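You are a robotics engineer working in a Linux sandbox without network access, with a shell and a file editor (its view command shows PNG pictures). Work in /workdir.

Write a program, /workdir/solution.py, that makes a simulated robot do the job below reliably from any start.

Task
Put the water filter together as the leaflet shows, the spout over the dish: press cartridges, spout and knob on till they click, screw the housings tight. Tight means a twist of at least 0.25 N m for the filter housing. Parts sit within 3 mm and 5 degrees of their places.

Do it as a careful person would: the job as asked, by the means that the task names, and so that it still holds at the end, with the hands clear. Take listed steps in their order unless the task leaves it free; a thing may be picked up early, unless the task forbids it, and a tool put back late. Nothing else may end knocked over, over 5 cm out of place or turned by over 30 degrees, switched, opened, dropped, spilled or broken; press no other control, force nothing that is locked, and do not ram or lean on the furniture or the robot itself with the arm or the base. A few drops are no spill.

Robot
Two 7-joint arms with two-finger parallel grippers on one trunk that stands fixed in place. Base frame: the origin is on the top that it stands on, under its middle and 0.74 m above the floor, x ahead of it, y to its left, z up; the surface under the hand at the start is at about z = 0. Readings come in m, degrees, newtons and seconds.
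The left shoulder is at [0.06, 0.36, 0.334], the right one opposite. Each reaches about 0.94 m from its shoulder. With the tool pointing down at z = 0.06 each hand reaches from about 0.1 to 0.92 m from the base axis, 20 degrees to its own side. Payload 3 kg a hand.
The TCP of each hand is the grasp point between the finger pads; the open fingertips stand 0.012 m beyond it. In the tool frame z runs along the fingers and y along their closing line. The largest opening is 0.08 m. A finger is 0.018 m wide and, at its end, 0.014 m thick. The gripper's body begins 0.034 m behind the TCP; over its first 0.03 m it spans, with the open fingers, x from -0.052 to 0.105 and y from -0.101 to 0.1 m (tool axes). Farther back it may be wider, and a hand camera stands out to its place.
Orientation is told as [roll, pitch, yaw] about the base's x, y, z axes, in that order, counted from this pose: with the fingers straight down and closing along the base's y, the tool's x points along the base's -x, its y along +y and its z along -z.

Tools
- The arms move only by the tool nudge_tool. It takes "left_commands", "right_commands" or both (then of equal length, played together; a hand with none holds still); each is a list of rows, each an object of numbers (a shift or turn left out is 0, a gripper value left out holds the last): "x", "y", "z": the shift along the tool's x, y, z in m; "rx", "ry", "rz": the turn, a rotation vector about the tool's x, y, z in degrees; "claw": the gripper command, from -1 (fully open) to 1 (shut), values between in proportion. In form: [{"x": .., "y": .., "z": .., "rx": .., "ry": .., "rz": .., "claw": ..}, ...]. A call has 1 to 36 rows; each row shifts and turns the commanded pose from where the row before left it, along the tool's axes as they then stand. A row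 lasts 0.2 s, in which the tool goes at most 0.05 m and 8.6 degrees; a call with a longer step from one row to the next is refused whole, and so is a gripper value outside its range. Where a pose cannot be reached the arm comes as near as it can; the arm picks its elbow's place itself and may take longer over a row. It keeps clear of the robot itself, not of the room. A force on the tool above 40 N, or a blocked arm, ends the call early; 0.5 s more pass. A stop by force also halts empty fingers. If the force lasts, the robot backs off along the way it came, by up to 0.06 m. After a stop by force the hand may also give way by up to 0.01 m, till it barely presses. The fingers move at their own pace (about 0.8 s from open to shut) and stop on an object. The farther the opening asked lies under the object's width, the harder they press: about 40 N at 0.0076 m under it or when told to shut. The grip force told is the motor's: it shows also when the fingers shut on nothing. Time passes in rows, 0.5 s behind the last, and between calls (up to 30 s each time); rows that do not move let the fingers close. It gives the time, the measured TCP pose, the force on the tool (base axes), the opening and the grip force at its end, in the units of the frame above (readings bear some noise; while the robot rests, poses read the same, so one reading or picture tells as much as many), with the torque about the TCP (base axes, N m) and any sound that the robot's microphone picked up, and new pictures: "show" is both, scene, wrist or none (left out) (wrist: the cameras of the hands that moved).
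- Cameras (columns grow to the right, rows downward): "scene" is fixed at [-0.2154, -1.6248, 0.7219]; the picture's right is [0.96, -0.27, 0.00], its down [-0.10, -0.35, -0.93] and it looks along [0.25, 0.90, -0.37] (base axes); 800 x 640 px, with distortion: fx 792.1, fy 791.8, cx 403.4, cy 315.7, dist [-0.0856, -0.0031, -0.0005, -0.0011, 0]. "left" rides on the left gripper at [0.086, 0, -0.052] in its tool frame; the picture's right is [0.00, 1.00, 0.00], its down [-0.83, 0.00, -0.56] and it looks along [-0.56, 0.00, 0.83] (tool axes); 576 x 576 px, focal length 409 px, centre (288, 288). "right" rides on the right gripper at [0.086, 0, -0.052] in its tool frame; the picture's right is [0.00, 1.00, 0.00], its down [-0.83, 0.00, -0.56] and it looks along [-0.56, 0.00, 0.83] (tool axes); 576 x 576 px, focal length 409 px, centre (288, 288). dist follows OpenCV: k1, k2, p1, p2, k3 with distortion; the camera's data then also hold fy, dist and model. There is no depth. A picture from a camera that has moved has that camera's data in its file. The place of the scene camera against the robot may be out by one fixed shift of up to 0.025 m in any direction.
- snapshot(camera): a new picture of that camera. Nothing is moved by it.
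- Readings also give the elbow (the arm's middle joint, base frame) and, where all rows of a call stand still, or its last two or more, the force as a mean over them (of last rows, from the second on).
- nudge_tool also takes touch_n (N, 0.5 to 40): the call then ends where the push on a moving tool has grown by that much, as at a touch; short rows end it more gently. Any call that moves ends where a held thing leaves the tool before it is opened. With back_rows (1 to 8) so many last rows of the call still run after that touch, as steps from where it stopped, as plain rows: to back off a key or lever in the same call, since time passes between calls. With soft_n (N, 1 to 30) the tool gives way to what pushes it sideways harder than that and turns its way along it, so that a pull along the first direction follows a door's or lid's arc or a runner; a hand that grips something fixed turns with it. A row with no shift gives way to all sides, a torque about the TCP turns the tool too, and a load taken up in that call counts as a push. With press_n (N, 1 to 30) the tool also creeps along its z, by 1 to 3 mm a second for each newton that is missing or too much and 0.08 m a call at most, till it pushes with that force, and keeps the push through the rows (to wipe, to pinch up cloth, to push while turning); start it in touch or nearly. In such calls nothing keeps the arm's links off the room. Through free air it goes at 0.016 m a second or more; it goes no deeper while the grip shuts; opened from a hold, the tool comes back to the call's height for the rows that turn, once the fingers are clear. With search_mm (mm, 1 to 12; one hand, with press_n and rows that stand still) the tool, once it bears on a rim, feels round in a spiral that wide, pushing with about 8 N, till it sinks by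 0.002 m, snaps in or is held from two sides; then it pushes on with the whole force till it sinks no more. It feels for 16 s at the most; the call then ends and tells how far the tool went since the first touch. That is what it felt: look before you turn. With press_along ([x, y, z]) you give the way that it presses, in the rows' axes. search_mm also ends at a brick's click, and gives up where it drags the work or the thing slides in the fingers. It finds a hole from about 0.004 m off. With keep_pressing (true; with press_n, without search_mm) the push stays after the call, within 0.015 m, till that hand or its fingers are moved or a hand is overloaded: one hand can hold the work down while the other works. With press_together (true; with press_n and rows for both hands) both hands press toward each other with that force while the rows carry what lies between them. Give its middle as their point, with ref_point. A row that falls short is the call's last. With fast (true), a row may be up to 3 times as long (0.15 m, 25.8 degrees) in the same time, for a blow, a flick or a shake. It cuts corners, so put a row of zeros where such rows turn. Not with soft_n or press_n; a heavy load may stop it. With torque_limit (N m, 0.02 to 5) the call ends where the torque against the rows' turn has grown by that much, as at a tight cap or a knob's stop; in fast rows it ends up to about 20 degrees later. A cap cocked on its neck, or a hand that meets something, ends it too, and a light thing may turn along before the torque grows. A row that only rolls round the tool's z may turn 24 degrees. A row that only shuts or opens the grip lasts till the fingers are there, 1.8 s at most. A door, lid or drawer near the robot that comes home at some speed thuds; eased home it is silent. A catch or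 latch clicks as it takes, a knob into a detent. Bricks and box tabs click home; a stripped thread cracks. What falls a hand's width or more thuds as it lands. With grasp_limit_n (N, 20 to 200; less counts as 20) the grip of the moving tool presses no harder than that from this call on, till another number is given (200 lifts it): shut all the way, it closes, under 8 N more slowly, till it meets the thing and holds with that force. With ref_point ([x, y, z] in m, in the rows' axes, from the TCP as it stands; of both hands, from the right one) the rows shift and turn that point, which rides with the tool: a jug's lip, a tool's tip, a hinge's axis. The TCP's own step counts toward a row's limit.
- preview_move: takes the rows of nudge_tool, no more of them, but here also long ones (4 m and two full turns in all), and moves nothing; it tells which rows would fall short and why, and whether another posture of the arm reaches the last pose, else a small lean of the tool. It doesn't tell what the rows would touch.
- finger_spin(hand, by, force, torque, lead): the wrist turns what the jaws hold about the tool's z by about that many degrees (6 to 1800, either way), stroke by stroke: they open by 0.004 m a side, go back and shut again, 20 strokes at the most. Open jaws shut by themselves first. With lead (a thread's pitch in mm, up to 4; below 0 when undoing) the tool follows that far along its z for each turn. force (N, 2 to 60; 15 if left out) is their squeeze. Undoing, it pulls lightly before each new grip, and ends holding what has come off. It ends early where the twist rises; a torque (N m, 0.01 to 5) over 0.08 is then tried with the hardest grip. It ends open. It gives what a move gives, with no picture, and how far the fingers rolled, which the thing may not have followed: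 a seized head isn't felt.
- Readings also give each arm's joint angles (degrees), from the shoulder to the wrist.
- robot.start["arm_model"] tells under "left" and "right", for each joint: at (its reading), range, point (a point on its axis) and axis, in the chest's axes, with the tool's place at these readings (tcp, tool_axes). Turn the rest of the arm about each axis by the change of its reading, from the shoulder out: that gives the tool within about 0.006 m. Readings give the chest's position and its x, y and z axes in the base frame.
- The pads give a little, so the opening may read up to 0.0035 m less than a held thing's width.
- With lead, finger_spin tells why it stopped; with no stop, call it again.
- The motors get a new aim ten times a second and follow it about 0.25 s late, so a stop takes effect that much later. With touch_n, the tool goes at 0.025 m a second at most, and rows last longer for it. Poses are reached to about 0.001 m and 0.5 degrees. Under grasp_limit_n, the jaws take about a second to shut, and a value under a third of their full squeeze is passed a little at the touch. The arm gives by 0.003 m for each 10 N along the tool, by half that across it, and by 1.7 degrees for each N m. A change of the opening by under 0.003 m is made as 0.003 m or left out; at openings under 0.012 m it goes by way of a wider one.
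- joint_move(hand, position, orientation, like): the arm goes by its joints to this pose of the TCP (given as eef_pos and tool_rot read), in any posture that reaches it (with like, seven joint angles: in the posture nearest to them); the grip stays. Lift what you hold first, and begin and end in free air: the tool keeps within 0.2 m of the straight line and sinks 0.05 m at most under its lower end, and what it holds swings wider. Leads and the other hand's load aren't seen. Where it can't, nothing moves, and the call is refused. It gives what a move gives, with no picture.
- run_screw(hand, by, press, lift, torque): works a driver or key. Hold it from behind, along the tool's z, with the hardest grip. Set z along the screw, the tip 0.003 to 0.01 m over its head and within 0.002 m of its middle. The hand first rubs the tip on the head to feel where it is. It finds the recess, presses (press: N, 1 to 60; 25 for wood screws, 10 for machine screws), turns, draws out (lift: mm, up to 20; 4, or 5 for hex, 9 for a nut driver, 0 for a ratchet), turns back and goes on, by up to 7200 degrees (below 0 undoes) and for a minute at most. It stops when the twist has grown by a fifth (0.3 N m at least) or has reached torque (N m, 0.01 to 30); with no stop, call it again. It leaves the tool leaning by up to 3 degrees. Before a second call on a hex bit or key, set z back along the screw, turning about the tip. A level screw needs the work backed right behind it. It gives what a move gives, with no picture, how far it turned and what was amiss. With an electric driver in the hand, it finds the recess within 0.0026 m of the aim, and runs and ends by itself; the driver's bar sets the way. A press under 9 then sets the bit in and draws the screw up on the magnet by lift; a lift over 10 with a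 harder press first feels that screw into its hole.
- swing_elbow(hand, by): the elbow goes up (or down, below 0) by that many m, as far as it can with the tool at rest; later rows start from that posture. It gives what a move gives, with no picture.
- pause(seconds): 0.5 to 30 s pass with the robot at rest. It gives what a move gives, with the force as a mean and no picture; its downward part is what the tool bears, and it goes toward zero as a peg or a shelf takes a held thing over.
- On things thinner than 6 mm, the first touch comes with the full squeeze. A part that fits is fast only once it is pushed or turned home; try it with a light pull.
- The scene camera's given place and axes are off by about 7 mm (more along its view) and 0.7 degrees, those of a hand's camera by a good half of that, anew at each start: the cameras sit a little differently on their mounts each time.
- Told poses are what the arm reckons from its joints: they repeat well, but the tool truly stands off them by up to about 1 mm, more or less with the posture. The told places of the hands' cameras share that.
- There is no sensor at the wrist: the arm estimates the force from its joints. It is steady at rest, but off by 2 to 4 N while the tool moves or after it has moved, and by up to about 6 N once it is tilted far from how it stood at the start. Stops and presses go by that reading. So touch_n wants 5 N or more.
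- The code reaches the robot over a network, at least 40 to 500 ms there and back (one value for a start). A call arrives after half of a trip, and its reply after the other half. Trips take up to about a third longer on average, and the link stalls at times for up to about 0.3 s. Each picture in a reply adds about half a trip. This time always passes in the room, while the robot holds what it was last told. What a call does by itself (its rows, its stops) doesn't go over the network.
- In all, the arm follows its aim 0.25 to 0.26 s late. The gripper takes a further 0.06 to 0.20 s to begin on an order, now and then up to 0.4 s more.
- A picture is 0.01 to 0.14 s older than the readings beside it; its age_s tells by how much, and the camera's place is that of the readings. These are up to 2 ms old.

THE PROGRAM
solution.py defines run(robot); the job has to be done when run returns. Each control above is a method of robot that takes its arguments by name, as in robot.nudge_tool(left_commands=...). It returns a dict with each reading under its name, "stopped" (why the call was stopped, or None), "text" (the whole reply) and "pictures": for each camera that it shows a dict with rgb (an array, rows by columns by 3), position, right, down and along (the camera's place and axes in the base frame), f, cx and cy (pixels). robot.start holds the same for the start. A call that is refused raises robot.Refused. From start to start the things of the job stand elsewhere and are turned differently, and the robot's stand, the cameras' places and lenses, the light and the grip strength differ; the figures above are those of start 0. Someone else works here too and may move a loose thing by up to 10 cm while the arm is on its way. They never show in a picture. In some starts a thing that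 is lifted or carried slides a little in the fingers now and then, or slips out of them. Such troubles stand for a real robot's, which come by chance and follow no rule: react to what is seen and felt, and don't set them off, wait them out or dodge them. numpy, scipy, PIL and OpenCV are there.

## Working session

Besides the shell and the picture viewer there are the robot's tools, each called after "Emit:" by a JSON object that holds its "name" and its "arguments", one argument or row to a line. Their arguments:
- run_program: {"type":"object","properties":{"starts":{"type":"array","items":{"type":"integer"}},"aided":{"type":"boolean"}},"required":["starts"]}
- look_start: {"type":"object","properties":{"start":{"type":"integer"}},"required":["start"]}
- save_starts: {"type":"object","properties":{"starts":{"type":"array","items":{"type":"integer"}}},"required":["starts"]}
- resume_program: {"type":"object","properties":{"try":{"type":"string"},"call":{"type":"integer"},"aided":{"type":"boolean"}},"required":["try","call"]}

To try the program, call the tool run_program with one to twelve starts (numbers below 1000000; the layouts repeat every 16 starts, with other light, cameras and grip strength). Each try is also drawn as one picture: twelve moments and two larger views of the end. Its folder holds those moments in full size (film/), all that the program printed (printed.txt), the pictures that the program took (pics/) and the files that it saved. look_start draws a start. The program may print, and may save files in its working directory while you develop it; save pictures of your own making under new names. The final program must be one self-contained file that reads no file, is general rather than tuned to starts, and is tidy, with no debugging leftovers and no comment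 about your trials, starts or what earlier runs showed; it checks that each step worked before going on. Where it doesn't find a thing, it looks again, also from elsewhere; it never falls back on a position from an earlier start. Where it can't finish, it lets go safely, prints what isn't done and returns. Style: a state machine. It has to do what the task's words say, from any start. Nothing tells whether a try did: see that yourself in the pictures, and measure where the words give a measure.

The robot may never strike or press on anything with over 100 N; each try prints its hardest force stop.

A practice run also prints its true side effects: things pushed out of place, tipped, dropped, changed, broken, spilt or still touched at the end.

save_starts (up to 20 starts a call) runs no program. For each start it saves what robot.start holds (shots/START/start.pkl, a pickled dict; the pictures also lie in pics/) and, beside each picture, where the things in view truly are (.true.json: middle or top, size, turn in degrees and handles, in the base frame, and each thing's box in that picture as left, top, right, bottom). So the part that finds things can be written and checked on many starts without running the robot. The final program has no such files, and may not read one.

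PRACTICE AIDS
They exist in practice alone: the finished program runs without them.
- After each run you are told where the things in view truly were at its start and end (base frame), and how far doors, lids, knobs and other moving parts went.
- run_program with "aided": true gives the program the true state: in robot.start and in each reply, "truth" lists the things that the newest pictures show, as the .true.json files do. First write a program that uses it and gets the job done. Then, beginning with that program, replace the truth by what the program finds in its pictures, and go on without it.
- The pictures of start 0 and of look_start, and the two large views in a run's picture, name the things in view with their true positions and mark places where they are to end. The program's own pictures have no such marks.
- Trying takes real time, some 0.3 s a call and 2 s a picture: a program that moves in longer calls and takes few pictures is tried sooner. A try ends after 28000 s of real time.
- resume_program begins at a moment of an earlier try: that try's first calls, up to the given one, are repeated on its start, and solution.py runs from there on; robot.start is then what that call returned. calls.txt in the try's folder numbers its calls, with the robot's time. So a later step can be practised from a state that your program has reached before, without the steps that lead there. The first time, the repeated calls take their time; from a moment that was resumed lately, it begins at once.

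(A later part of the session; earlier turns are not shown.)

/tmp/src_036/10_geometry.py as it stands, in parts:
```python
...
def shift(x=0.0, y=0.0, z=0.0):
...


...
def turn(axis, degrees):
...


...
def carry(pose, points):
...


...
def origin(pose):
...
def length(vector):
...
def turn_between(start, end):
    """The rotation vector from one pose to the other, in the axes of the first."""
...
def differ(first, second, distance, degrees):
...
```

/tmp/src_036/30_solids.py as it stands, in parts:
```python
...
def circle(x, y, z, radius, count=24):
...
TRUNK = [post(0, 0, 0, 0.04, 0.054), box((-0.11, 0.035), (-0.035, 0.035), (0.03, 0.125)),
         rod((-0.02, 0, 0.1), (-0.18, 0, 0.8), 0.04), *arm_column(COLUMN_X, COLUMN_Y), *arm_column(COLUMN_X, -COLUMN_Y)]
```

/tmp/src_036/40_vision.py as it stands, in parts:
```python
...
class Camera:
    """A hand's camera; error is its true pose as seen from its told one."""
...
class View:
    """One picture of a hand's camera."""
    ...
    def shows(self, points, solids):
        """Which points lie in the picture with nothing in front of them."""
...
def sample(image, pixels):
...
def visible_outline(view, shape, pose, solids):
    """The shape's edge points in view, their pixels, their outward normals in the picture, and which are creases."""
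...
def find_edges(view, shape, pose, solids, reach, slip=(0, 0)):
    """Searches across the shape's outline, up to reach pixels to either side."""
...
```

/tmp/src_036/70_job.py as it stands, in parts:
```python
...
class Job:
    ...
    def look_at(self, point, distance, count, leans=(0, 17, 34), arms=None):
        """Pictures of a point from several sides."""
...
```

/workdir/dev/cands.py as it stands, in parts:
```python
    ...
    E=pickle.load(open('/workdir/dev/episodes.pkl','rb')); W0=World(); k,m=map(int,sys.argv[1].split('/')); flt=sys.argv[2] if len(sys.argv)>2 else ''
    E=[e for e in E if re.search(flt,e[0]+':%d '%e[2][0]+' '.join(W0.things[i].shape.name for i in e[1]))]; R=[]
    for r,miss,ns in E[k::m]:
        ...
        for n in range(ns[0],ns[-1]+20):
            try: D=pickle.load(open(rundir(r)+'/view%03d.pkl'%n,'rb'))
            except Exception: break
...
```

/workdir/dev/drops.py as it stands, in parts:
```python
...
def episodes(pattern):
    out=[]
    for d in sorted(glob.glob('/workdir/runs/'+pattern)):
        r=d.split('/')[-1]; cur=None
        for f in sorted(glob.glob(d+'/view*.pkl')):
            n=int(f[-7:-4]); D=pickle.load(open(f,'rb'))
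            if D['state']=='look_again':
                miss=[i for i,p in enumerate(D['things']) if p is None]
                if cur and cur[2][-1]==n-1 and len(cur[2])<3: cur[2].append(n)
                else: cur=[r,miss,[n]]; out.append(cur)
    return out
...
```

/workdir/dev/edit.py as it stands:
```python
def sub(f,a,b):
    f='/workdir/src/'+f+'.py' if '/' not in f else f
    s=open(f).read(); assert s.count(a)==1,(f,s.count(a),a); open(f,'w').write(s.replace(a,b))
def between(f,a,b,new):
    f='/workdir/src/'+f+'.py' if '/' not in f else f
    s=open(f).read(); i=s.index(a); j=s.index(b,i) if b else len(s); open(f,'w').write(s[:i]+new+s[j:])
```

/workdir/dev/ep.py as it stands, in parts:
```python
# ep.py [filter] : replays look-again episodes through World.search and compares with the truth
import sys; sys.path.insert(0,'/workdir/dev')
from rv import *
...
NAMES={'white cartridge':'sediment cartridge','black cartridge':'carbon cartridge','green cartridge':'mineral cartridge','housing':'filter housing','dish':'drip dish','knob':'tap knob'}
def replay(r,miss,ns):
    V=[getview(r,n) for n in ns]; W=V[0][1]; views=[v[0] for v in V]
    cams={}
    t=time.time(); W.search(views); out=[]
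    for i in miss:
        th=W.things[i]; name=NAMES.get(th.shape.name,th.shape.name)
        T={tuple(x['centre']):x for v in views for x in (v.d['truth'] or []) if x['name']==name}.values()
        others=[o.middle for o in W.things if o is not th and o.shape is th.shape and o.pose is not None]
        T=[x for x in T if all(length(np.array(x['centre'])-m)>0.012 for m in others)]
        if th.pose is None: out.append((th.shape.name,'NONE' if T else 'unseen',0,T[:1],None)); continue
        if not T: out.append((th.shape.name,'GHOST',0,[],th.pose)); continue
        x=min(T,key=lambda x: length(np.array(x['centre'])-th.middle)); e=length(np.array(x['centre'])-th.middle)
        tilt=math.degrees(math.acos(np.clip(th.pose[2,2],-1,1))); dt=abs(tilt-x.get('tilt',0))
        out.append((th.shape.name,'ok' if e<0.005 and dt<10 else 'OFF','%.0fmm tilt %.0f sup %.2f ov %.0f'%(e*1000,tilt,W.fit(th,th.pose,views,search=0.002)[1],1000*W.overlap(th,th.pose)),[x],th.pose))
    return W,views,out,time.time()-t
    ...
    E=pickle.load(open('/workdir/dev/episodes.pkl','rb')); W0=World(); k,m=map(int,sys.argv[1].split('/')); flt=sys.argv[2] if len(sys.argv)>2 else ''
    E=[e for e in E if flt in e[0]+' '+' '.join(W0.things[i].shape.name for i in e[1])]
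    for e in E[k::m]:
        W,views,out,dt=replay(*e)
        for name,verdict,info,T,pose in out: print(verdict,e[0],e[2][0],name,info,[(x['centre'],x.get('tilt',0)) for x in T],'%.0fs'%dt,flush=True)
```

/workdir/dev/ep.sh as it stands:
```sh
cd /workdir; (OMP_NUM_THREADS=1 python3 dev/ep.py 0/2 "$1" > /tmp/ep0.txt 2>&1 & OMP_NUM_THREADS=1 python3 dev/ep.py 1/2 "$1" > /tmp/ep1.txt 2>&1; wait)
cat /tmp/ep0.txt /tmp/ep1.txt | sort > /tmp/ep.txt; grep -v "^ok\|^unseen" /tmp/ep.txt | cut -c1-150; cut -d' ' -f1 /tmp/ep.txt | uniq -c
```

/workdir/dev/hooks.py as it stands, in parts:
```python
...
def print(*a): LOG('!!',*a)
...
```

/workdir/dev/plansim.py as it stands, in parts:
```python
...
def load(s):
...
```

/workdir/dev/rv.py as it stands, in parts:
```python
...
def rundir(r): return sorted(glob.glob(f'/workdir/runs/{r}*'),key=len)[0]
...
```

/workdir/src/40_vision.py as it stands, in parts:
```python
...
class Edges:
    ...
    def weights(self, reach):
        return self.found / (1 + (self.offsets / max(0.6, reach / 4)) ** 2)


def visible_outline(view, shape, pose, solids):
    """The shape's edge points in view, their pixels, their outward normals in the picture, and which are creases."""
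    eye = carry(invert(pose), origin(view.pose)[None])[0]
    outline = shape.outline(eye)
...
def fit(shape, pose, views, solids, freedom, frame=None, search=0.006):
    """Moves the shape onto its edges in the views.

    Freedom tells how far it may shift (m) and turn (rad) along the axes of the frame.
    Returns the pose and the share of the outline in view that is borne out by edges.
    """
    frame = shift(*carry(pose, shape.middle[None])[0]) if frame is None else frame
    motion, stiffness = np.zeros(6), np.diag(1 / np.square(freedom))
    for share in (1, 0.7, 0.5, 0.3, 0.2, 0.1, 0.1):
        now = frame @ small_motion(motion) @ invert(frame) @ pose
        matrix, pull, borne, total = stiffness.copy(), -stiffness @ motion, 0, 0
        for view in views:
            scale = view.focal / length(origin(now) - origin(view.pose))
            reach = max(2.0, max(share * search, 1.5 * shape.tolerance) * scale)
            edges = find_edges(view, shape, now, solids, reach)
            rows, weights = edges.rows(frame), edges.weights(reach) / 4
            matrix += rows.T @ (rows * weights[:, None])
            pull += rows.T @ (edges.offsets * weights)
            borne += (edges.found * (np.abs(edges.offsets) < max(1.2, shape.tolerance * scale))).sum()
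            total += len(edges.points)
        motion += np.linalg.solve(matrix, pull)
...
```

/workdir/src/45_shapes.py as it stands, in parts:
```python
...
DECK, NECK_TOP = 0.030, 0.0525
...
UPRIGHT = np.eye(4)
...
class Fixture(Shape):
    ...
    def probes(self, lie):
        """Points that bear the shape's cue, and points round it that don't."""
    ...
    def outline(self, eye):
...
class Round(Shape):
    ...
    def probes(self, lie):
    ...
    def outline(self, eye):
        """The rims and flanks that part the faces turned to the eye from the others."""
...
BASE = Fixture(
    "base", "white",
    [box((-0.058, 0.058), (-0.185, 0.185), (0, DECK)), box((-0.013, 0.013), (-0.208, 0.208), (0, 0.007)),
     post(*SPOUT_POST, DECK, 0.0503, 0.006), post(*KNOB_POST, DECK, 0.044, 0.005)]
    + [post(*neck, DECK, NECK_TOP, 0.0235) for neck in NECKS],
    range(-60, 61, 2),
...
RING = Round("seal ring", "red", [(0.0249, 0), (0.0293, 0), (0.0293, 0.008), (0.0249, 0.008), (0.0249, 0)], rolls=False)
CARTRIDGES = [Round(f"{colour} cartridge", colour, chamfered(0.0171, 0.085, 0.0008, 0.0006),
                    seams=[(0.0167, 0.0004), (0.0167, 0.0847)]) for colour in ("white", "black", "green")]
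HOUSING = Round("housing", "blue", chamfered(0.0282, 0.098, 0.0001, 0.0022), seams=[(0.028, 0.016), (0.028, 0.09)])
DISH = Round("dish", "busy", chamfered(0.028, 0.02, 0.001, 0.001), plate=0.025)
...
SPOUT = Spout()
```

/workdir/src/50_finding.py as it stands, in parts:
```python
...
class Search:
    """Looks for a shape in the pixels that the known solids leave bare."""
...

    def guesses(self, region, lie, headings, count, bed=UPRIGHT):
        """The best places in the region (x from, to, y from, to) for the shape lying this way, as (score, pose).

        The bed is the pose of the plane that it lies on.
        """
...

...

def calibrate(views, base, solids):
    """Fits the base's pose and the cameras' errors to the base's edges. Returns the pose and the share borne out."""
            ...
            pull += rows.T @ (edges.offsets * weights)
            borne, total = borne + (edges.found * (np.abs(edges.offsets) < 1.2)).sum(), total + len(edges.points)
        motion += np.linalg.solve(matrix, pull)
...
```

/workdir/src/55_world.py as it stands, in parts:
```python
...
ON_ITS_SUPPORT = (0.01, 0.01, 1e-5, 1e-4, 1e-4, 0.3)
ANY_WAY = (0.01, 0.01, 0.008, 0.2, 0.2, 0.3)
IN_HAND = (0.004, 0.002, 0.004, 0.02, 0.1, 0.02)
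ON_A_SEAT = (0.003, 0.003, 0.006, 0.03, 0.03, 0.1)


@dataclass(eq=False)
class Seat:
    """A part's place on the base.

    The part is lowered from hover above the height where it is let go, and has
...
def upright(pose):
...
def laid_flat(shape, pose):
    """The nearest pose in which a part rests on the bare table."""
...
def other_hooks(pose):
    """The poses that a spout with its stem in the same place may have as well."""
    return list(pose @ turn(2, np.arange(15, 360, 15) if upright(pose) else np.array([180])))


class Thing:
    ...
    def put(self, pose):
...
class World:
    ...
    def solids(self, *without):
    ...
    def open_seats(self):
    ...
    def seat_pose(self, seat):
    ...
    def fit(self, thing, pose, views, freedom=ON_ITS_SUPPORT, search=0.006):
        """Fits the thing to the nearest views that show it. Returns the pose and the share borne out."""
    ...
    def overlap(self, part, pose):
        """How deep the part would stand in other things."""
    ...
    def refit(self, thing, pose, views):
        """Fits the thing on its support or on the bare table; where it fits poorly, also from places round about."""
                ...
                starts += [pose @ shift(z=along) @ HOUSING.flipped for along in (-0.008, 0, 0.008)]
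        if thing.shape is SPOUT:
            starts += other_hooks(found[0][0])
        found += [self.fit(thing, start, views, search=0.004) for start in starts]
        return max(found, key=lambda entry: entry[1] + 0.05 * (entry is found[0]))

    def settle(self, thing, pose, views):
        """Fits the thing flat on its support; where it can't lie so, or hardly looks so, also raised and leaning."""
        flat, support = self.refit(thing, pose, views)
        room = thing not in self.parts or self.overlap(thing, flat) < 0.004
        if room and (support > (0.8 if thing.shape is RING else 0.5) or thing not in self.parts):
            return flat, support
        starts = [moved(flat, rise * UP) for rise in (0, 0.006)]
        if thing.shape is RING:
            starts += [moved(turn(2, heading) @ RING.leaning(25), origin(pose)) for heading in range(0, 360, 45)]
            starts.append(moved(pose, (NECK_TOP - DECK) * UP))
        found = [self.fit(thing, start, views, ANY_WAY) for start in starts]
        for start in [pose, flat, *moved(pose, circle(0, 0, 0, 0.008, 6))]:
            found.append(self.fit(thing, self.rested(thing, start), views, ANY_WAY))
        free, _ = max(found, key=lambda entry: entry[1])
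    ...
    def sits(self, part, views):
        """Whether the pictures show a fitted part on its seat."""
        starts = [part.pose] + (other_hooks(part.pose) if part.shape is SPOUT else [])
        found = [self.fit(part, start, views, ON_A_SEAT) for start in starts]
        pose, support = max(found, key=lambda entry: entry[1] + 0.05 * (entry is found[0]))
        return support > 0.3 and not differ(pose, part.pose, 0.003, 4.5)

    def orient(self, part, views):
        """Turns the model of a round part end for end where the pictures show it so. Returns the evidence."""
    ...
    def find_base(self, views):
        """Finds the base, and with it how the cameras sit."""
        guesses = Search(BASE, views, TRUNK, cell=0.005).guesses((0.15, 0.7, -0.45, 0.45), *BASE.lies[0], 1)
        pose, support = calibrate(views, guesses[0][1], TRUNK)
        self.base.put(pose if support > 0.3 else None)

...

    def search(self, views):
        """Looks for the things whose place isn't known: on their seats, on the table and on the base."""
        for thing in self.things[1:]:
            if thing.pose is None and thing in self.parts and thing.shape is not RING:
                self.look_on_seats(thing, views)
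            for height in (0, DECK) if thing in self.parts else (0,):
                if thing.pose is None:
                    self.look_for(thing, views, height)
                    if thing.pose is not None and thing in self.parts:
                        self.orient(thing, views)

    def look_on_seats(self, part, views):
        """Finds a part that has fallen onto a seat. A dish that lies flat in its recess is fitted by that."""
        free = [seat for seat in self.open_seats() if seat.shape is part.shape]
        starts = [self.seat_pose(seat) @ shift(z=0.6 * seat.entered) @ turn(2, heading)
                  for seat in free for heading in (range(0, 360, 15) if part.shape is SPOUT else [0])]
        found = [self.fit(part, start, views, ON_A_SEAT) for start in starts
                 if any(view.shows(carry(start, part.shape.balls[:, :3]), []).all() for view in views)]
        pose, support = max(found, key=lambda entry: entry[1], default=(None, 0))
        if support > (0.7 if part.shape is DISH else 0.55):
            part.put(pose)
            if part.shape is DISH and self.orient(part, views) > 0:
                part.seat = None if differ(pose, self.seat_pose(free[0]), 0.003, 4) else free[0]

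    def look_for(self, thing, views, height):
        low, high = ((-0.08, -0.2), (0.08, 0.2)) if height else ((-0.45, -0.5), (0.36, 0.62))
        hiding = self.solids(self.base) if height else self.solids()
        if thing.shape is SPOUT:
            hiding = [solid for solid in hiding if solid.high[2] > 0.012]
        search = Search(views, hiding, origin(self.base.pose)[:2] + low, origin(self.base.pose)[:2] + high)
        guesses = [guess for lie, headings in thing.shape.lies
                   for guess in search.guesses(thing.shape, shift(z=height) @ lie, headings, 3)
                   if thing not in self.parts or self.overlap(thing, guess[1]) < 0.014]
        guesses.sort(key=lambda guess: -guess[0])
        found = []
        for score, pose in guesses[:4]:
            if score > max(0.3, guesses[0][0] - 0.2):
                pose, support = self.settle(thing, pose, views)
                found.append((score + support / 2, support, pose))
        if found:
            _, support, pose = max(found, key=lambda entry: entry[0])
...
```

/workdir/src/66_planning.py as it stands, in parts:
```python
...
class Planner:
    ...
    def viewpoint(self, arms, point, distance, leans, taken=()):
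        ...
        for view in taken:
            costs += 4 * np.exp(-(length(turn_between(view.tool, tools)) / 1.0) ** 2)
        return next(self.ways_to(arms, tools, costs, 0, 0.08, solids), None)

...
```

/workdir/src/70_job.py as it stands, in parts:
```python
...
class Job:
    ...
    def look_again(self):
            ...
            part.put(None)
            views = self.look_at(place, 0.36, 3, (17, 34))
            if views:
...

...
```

```bash
cd /workdir && python3 - <<'P'
import sys; sys.path.insert(0,'dev')
from edit import *
between('50_finding','    def guesses(self, region','def calibrate','''    def peaks(self, region, bed, lie, headings, count):
        inside, outside = self.shape.probes(lie)
        weights = np.repeat(np.float32([1 / len(inside), -1 / len(outside)]), [len(inside), len(outside)])
        points = carry(bed, np.vstack([inside, outside]))
        layers = [self.layer(region, round(z / 0.008) * 0.008) for z in points[:, 2]]
        best = np.full(np.array(layers[0].shape) - 2 * self.border, -1, np.float32)
        best_heading = np.zeros_like(best)
        for heading in headings:
            score = np.zeros_like(best)
            cells = np.round(carry(turn(2, heading), points)[:, :2] / self.cell).astype(int) + self.border
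            for layer, (i, j), weight in zip(layers, cells, weights):
                score += weight * layer[i:i + best.shape[0], j:j + best.shape[1]]
            best_heading[score > best] = heading
            best = np.maximum(best, score)
        for _ in range(count):
            i, j = np.unravel_index(best.argmax(), best.shape)
            place = shift(region[0] + i * self.cell, region[2] + j * self.cell)
            yield float(best[i, j]), place @ turn(2, best_heading[i, j]) @ bed @ lie
            cv2.circle(best, (int(j), int(i)), int(0.025 / self.cell), -1, -1)

    def guesses(self, region, beds, count):
        """The likeliest poses in the region (x from, to, y from, to), so many for each way to lie on each bed."""
        found = [peak for bed in beds for lie in self.shape.lies for peak in self.peaks(region, bed, *lie, count)]
        return [pose for score, pose in sorted(found, key=lambda peak: -peak[0]) if score > 0.25]

    def likeness(self, pose, solids):
        """From 0 to 2: how far the outline, on bare ground, runs along edges and parts the shape's look from the rest."""
        score = total = 0
        for view, cue, ground in zip(self.views, self.cues, self.grounds):
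            _, pixels, normals, creased = visible_outline(view, self.shape, pose, solids)
            scale = view.focal / length(origin(pose) - origin(view.pose))
            edges = find_edges(view, self.shape, pose, solids, max(2.0, 1.5 * self.shape.tolerance * scale))
            parted = sample(cue, pixels - 0.0024 * scale * normals) - sample(cue, pixels + 0.006 * scale * normals)
            bare = ~creased & (sample(ground, pixels) <= BARE_DECK)
            score += (edges.borne(self.shape.tolerance * scale) + parted)[bare].sum()
            total += bare.sum()
        return score / (total + len(self.shape.outline(np.array([0.2, 0.2, 0.3]))[0]) / 2)


''')
sub('40_vision','''        return self.found / (1 + (self.offsets / max(0.6, reach / 4)) ** 2)
''','''        return self.found / (1 + (self.offsets / max(0.6, reach / 4)) ** 2)

    def borne(self, tolerance=0.0):
        """How far an edge bears out each point."""
        return self.found * (np.abs(self.offsets) < max(1.2, tolerance))
''')
sub('40_vision','borne += (edges.found * (np.abs(edges.offsets) < max(1.2, shape.tolerance * scale))).sum()','borne += edges.borne(shape.tolerance * scale).sum()')
sub('50_finding','borne + (edges.found * (np.abs(edges.offsets) < 1.2)).sum()','borne + edges.borne().sum()')
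sub('55_world','''        guesses = Search(BASE, views, TRUNK, cell=0.005).guesses((0.15, 0.7, -0.45, 0.45), *BASE.lies[0], 1)
        pose, support = calibrate(views, guesses[0][1], TRUNK)
        self.base.put(pose if support > 0.3 else None)''','''        for guess in Search(BASE, views, TRUNK, cell=0.005).guesses((0.15, 0.7, -0.45, 0.45), [UPRIGHT], 1):
            pose, support = calibrate(views, guess, TRUNK)
            self.base.put(pose if support > 0.3 else None)''')
between('55_world','    def search(self, views):',None,'''    def search(self, views):
        """Looks for the things whose place isn't known."""
        for thing in self.things[1:]:
            if thing.pose is None and thing in self.parts and thing.shape is not RING:
                self.look_on_seats(thing, views)
            if thing.pose is None:
                self.look_for(thing, views)

    def look_on_seats(self, part, views):
        """Finds a part that has fallen onto a seat. A dish that lies flat in its recess is fitted by that."""
        free = [seat for seat in self.open_seats() if seat.shape is part.shape]
        leans = [UPRIGHT] + other_hooks(UPRIGHT) * (part.shape is SPOUT)
        if part.shape in CARTRIDGES:
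            leans += [turn(2, heading) @ turn(1, lean) for lean, step in ((5, 60), (13, 30))
                      for heading in range(0, 360, step)]
        starts = [self.seat_pose(seat) @ shift(z=0.7 * seat.entered) @ lean for seat in free for lean in leans]
        found = [self.fit(part, start, views, ON_A_SEAT) for start in starts
                 if any(view.shows(carry(start, part.shape.balls[:, :3]), []).all() for view in views)]
        pose, support = max(found, key=lambda entry: entry[1], default=(None, 0))
        if support > (0.55 if part.shape in (SPOUT, HOUSING) else 0.68):
            part.put(pose)
            if self.orient(part, views) > 0 and part.shape is DISH:
                part.seat = None if differ(pose, self.seat_pose(free[0]), 0.003, 4) else free[0]

    def look_for(self, thing, views):
        """Looks on the table, and for a part also on the base and leaning against it."""
        (x, y, _), solids = origin(self.base.pose), self.solids()
        hiding = [solid for solid in solids if thing.shape is not SPOUT or solid.high[2] > 0.012]
        search = Search(thing.shape, views, hiding, self.base.pose)
        on_table = search.guesses((x - 0.45, x + 0.36, y - 0.5, y + 0.62), [UPRIGHT], 3)
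        if thing not in self.parts:
            pose, support = self.refit(thing, on_table[0], views) if on_table else (None, 0)
            return thing.put(pose if support > 0.35 else None)

        def merit(pose):
            return search.likeness(pose, solids) - 40 * max(self.overlap(thing, pose) - 0.005, 0)

        found = [self.settle(thing, pose, views)[0] for pose in self.with_room(thing, on_table)[:3]]
        if max(map(merit, found), default=0) < SURE:
            near_base = self.with_room(thing, search.guesses((x - 0.15, x + 0.15, y - 0.28, y + 0.28), BEDS, 1))
            free = [self.fit(thing, pose, views, ANY_WAY, 0.009)[0] for pose in near_base[:8]]
            for pose in sorted(free, key=merit)[-1:]:
                found += [self.fit(thing, pose, views, ANY_WAY)[0], self.settle(thing, pose, views)[0]]
        self.debug = [(merit(pose), pose) for pose in found]
        if max(map(merit, found), default=0) > LIKELY:
            thing.put(max(found, key=lambda pose: merit(pose) + 0.1 * differ(pose, laid_flat(thing.shape, pose), 0.001, 1) * -1))
            self.orient(thing, views)

    def with_room(self, part, poses):
        return [pose for pose in poses if self.overlap(part, pose) < 0.014]
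''')
sub('55_world','''ON_A_SEAT = (0.003, 0.003, 0.006, 0.03, 0.03, 0.1)
''','''ON_A_SEAT = (0.003, 0.003, 0.006, 0.03, 0.03, 0.1)
# The planes that a part may lie on where it is on the base, or leans against it.
BEDS = [shift(z=height) @ turn(axis, slope) for height in (0.015, DECK, 0.045)
        for axis, slope in [(0, 0), *itertools.product((0, 1), (-30, -15, 15, 30))]]
# The likeness from which a part counts as found, and from which the search ends.
LIKELY, SURE = 0.55, 1.3
''')
sub('55_world','''    return list(pose @ turn(2, np.arange(15, 360, 15) if upright(pose) else np.array([180])))''',
'''    flat = not differ(pose, laid_flat(SPOUT, pose), 0.002, 2) and not upright(pose)
    return list(pose @ turn(2, np.array([180]) if flat else np.arange(15, 360, 15)))''')
sub('55_world','''        if thing.shape is SPOUT:
            starts += other_hooks(found[0][0])
        found += [self.fit(thing, start, views, search=0.004) for start in starts]
        return max(found, key=lambda entry: entry[1] + 0.05 * (entry is found[0]))
''','''        found += [self.fit(thing, start, views, search=0.004) for start in starts]
        best = max(found, key=lambda entry: entry[1] + 0.05 * (entry is found[0]))
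        return self.rehook(thing, best, views, ON_ITS_SUPPORT) if thing.shape is SPOUT else best

    def rehook(self, spout, found, views, freedom):
        """Turns a fitted spout about its stem where more edges speak for its hook there, and fewer against it."""
        def evidence(pose, support):
            shown = sum(len(visible_outline(view, SPOUT, pose, self.solids(spout))[0]) for view in views)
            return (support - 0.25) * shown

        deepest = max(self.overlap(spout, found[0]), 0) + 0.004
        others = [self.fit(spout, start, views, freedom, 0.004) for start in other_hooks(found[0])
                  if self.overlap(spout, start) < deepest]
        best = max(others, key=lambda entry: evidence(*entry), default=found)
        return best if best[1] > found[1] + 0.03 and evidence(*best) > 1.1 * evidence(*found) else found
''')
sub('55_world','''        starts = [part.pose] + (other_hooks(part.pose) if part.shape is SPOUT else [])
        found = [self.fit(part, start, views, ON_A_SEAT) for start in starts]
        pose, support = max(found, key=lambda entry: entry[1] + 0.05 * (entry is found[0]))
''','''        found = self.fit(part, part.pose, views, ON_A_SEAT)
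        pose, support = self.rehook(part, found, views, ON_A_SEAT) if part.shape is SPOUT else found
''')
sub('dev/ep.py'.replace('dev','/workdir/dev'),"W.fit(th,th.pose,views,search=0.002)[1],1000*W.overlap(th,th.pose)),[x],th.pose))","W.fit(th,th.pose,views,search=0.002)[1],1000*W.overlap(th,th.pose)),[x],th.pose))") 
sub('/workdir/dev/ep.py',"print(verdict,e[0],e[2][0],name,info,","print(verdict,e[0],e[2][0],name,'m',' '.join('%.2f'%m for m,_ in getattr(W,'debug',[])),'|',info,")
sub('/workdir/dev/ep.py',"if flt in e[0]+' '+' '.join(W0.things[i].shape.name for i in e[1])]","if re.search(flt,e[0]+':%d '%e[2][0]+' '.join(W0.things[i].shape.name for i in e[1]))]")
P
time bash dev/ep.sh 036
```

```text
GHOST 036_start105 191 dish m 1.04 0.11 0.07 0.93 0.77 | 0 [] 7s
GHOST 036_start105 196 dish m 0.97 0.24 0.29 0.59 0.28 | 0 [] 6s
GHOST 036_start105 201 dish m 1.04 0.20 0.51 0.82 0.67 | 0 [] 6s
GHOST 036_start105 209 dish m 1.05 0.35 0.03 0.76 0.86 | 0 [] 8s
GHOST 036_start105 217 dish m 1.13 0.10 0.08 0.98 1.17 | 0 [] 4s
GHOST 036_start105 222 dish m 1.13 0.11 0.00 0.77 0.40 | 0 [] 5s
GHOST 036_start105 230 dish m 1.13 0.12 0.91 0.72 0.72 | 0 [] 6s
GHOST 036_start109 23 seal ring m 1.66 | 0 [] 0s
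NONE 036_start103 42 seal ring m  | 0 [([0.078, 0.533, 0.03], 90)] 0s
NONE 036_start105 278 dish m 0.36 0.09 0.18 0.20 0.19 | 0 [([0.328, -0.275, 0.01], 180)] 11s
NONE 036_start105 310 dish m 0.48 0.30 0.30 0.28 0.31 | 0 [([0.328, -0.275, 0.01], 180)] 3s
NONE 036_start105 331 dish m 0.46 0.35 0.39 0.35 0.32 | 0 [([0.328, -0.275, 0.01], 180)] 2s
NONE 036_start96 155 spout m 0.49 0.07 0.06 0.30 0.25 | 0 [([0.384, -0.035, 0.037], 55)] 14s
NONE 036_start99 51 black cartridge m 0.01 0.01 0.02 0.02 | 0 [([0.142, 0.505, 0.017], 90)] 3s
NONE 036_start99 54 black cartridge m 0.02 0.11 0.16 0.15 0.17 | 0 [([0.142, 0.505, 0.017], 90)] 6s
NONE 036_start99 59 black cartridge m -0.01 0.07 0.07 | 0 [([0.142, 0.505, 0.017], 90)] 4s
OFF 036_start105 121 green cartridge m 1.33 1.00 1.24 | 14mm tilt 90 sup 0.64 ov 4 [([0.311, -0.122, 0.031], 112)] 3s
OFF 036_start105 131 green cartridge m 0.04 -0.05 0.37 0.58 | 79mm tilt 26 sup 0.23 ov 7 [([0.242, 0.008, 0.017], 90)] 7s
OFF 036_start105 255 dish m 0.39 0.62 0.14 0.14 0.15 | 266mm tilt 29 sup 0.40 ov -0 [([0.328, -0.275, 0.01], 180)] 6s
OFF 036_start105 260 dish m 0.60 0.54 0.56 0.16 0.16 | 316mm tilt 90 sup 0.48 ov -0 [([0.328, -0.275, 0.01], 180)] 5s
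OFF 036_start105 265 dish m 0.78 0.74 0.54 0.13 0.27 | 305mm tilt 91 sup 0.42 ov -1 [([0.328, -0.275, 0.01], 180)] 6s
OFF 036_start105 270 dish m 0.65 0.68 0.43 0.16 0.11 | 303mm tilt 90 sup 0.31 ov 0 [([0.328, -0.275, 0.01], 180)] 7s
OFF 036_start105 283 dish m 0.46 0.63 0.47 0.16 0.16 | 263mm tilt 27 sup 0.37 ov -0 [([0.328, -0.275, 0.01], 180)] 6s
OFF 036_start105 288 dish m 0.99 0.68 0.60 0.22 0.24 | 304mm tilt 90 sup 0.44 ov 0 [([0.328, -0.275, 0.01], 180)] 5s
OFF 036_start105 293 dish m 0.76 0.23 0.49 0.14 0.20 | 299mm tilt 90 sup 0.46 ov 0 [([0.328, -0.275, 0.01], 180)] 6s
OFF 036_start105 298 dish m 0.89 0.52 0.56 0.33 0.34 | 304mm tilt 90 sup 0.51 ov 0 [([0.328, -0.275, 0.01], 180)] 5s
OFF 036_start105 304 dish m 0.90 0.46 0.38 0.19 0.08 | 304mm tilt 90 sup 0.50 ov 0 [([0.328, -0.275, 0.01], 180)] 5s
OFF 036_start105 315 dish m 0.88 0.67 0.62 0.26 0.42 | 299mm tilt 90 sup 0.48 ov 0 [([0.328, -0.275, 0.01], 180)] 6s
OFF 036_start105 320 dish m 0.61 0.54 0.56 0.43 0.35 | 307mm tilt 90 sup 0.67 ov 0 [([0.328, -0.275, 0.01], 180)] 5s
OFF 036_start105 325 dish m 0.99 0.67 0.45 0.20 0.22 | 304mm tilt 90 sup 0.45 ov 0 [([0.328, -0.275, 0.01], 180)] 6s
OFF 036_start105 336 dish m 0.88 0.66 0.66 0.17 0.10 | 299mm tilt 90 sup 0.49 ov 0 [([0.328, -0.275, 0.01], 180)] 4s
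OFF 036_start105 341 dish m 0.61 0.56 0.59 0.28 0.48 | 307mm tilt 90 sup 0.68 ov 0 [([0.328, -0.275, 0.01], 180)] 2s
OFF 036_start105 346 dish m 0.76 0.63 0.12 0.06 0.15 | 281mm tilt 90 sup 0.45 ov 0 [([0.328, -0.275, 0.01], 180)] 10s
OFF 036_start105 351 dish m 0.87 0.53 0.29 0.31 0.87 | 282mm tilt 89 sup 0.57 ov -3 [([0.328, -0.275, 0.01], 180)] 7s
OFF 036_start105 57 black cartridge m 0.37 0.59 0.57 0.13 -0.06 | 37mm tilt 0 sup 0.27 ov -0 [([0.235, 0.235, 0.017], 90)] 5s
OFF 036_start105 60 black cartridge m  | 319mm tilt 14 sup 0.76 ov 13 [([0.235, 0.235, 0.017], 90)] 1s
OFF 036_start110 56 black cartridge m  | 12mm tilt 5 sup 0.79 ov -2 [([0.421, -0.016, 0.085], 4)] 1s
      8 GHOST
      8 NONE
     21 OFF
     65 ok
      3 unseen
real	3m40.312s
user	6m57.723s
sys	0m3.268s
```

```bash
cd /workdir && python3 - <<'P'
import sys; sys.path.insert(0,'dev')
from edit import *
between('55_world','        def merit(pose):','    def with_room','''        def merit(pose):
            raised_up = differ(pose, laid_flat(thing.shape, pose), 0.001, 1)
            return search.likeness(pose, solids) - 40 * max(self.overlap(thing, pose) - 0.005, 0) - 0.05 * raised_up

        found = [self.settle(thing, pose, views) for pose in self.with_room(thing, on_table)[:3]]
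        if all(merit(pose) < SURE for pose, _ in found):
            near_base = self.with_room(thing, search.guesses((x - 0.15, x + 0.15, y - 0.28, y + 0.28), BEDS, 1))
            free = [self.fit(thing, pose, views, ANY_WAY, 0.009)[0] for pose in near_base[:8]]
            for pose in sorted(free, key=merit)[-1:]:
                found += [self.fit(thing, pose, views, ANY_WAY), self.settle(thing, pose, views)]
        self.debug = [(merit(pose), pose) for pose, _ in found]
        likely = [pose for pose, support in found if support > 0.28 and merit(pose) > LIKELY]
        if likely:
            thing.put(max(likely, key=merit))
            self.orient(thing, views)

''')
sub('55_world','LIKELY, SURE = 0.55, 1.3','LIKELY, SURE = 0.55, 1.45')
sub('66_planning','''            costs += 4 * np.exp(-(length(turn_between(view.tool, tools)) / 1.0) ** 2)
''','''            costs += 4 * np.exp(-length(turn_between(view.tool, tools)) ** 2)
            costs += 4 * np.exp(-(length(eyes - origin(view.pose)) / (0.35 * distance)) ** 2)
''')
sub('70_job','views = self.look_at(place, 0.36, 3, (17, 34))','views = self.look_at(place, 0.34, 4)')
sub('/workdir/dev/drops.py',"len(cur[2])<3","len(cur[2])<(3 if r<'037' else 4)")
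P
cat > dev/fs.py <<'P'
# fs.py k/m [filter]: replays the first survey of the recorded aided runs and compares with the truth
import sys; sys.path.insert(0,'/workdir/dev')
from ep import *
k,m=map(int,sys.argv[1].split('/')); flt=sys.argv[2] if len(sys.argv)>2 else '03[2-9]'
runs=[d.split('/')[-1] for d in sorted(glob.glob('/workdir/runs/0*')) if re.search(flt,d) and os.path.exists(d+'/view020.pkl')]
for r in runs[k::m]:
    cams={'left':Camera(),'right':Camera()}; views=[]; T={}
    for n in range(1,21):
        d=pickle.load(open(rundir(r)+'/view%03d.pkl'%n,'rb'))
        if d['state']!='survey': break
        p=dict(d['pic']); p['rgb']=cv2.imdecode(p['rgb'],cv2.IMREAD_COLOR); views.append(View(p,cams[d['hand']],d['tool'],d['width']))
        for x in d['truth'] or []: T[x['name'],tuple(np.round(x['centre'],2))]=x
    if not T: continue
    t=time.time(); W=World(); W.find_base(views[:14]); merits={}
    _l=World.look_for
    def lf(self,th,v):
        _l(self,th,v)
        if th in self.parts: merits[th]=sorted([m for m,_ in self.debug])[::-1]
    World.look_for=lf; W.search(views[:14]); World.look_for=_l; dt=time.time()-t
    W.base.put(calibrate(views,W.base.pose,W.solids(W.base))[0]); out=[]; low=(9,'')
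    for th in W.things[1:]:
        n=th.shape.name
        if th.pose is None: out.append(n+' LOST %s'%np.round(merits.get(th,[]),2)); continue
        th.put(W.settle(th,th.pose,views)[0]); C=[x for x in T.values() if x['name']==NAMES.get(n,n)]
        if th not in W.parts: continue
        if th not in merits: out.append(n+' ON SEAT'); continue
        low=min(low,(merits[th][0],n[:5])); x=min(C,key=lambda x:length(th.middle-np.array(x['centre']))); e=length(th.middle-np.array(x['centre']))*1000
        dtilt=abs(math.degrees(math.acos(np.clip(th.pose[2,2],-1,1)))-x.get('tilt',0))
        if e>3.5 or dtilt>6: out.append('%s %.0fmm %.0fdeg'%(n,e,dtilt))
    print(r,'%.0fs'%dt,'low %.2f %s'%low,' | '.join(out),flush=True)
P
cat > dev/fs.sh <<'P'
cd /workdir; (OMP_NUM_THREADS=1 python3 dev/fs.py 0/2 "$1" > /tmp/f0.txt 2>&1 & OMP_NUM_THREADS=1 python3 dev/fs.py 1/2 "$1" > /tmp/f1.txt 2>&1; wait); cat /tmp/f0.txt /tmp/f1.txt | sort
P
time bash dev/fs.sh "03[25]"
```

```text
Still running in the background as job /tmp/bash_jobs.1000/2daab474726b (pid 12542).
```

```bash
cat /tmp/bash_jobs.1000/2daab474726b/rc 2>/dev/null; cat /tmp/bash_jobs.1000/2daab474726b/stdout | tail -80; ps aux | grep python | head; cd /workdir; wc -l src/*.py
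```

```text
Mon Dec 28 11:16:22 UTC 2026
agent    12686  0.0  0.0   4320  2648 ?        S    11:27   0:00 grep python
    12 src/00_head.py
    96 src/10_geometry.py
    89 src/20_kinematics.py
    96 src/30_solids.py
   212 src/40_vision.py
   214 src/45_shapes.py
   144 src/50_finding.py
   371 src/55_world.py
   151 src/60_arm.py
   148 src/62_routes.py
    88 src/64_grips.py
   467 src/66_planning.py
   423 src/70_job.py
  2511 total
```

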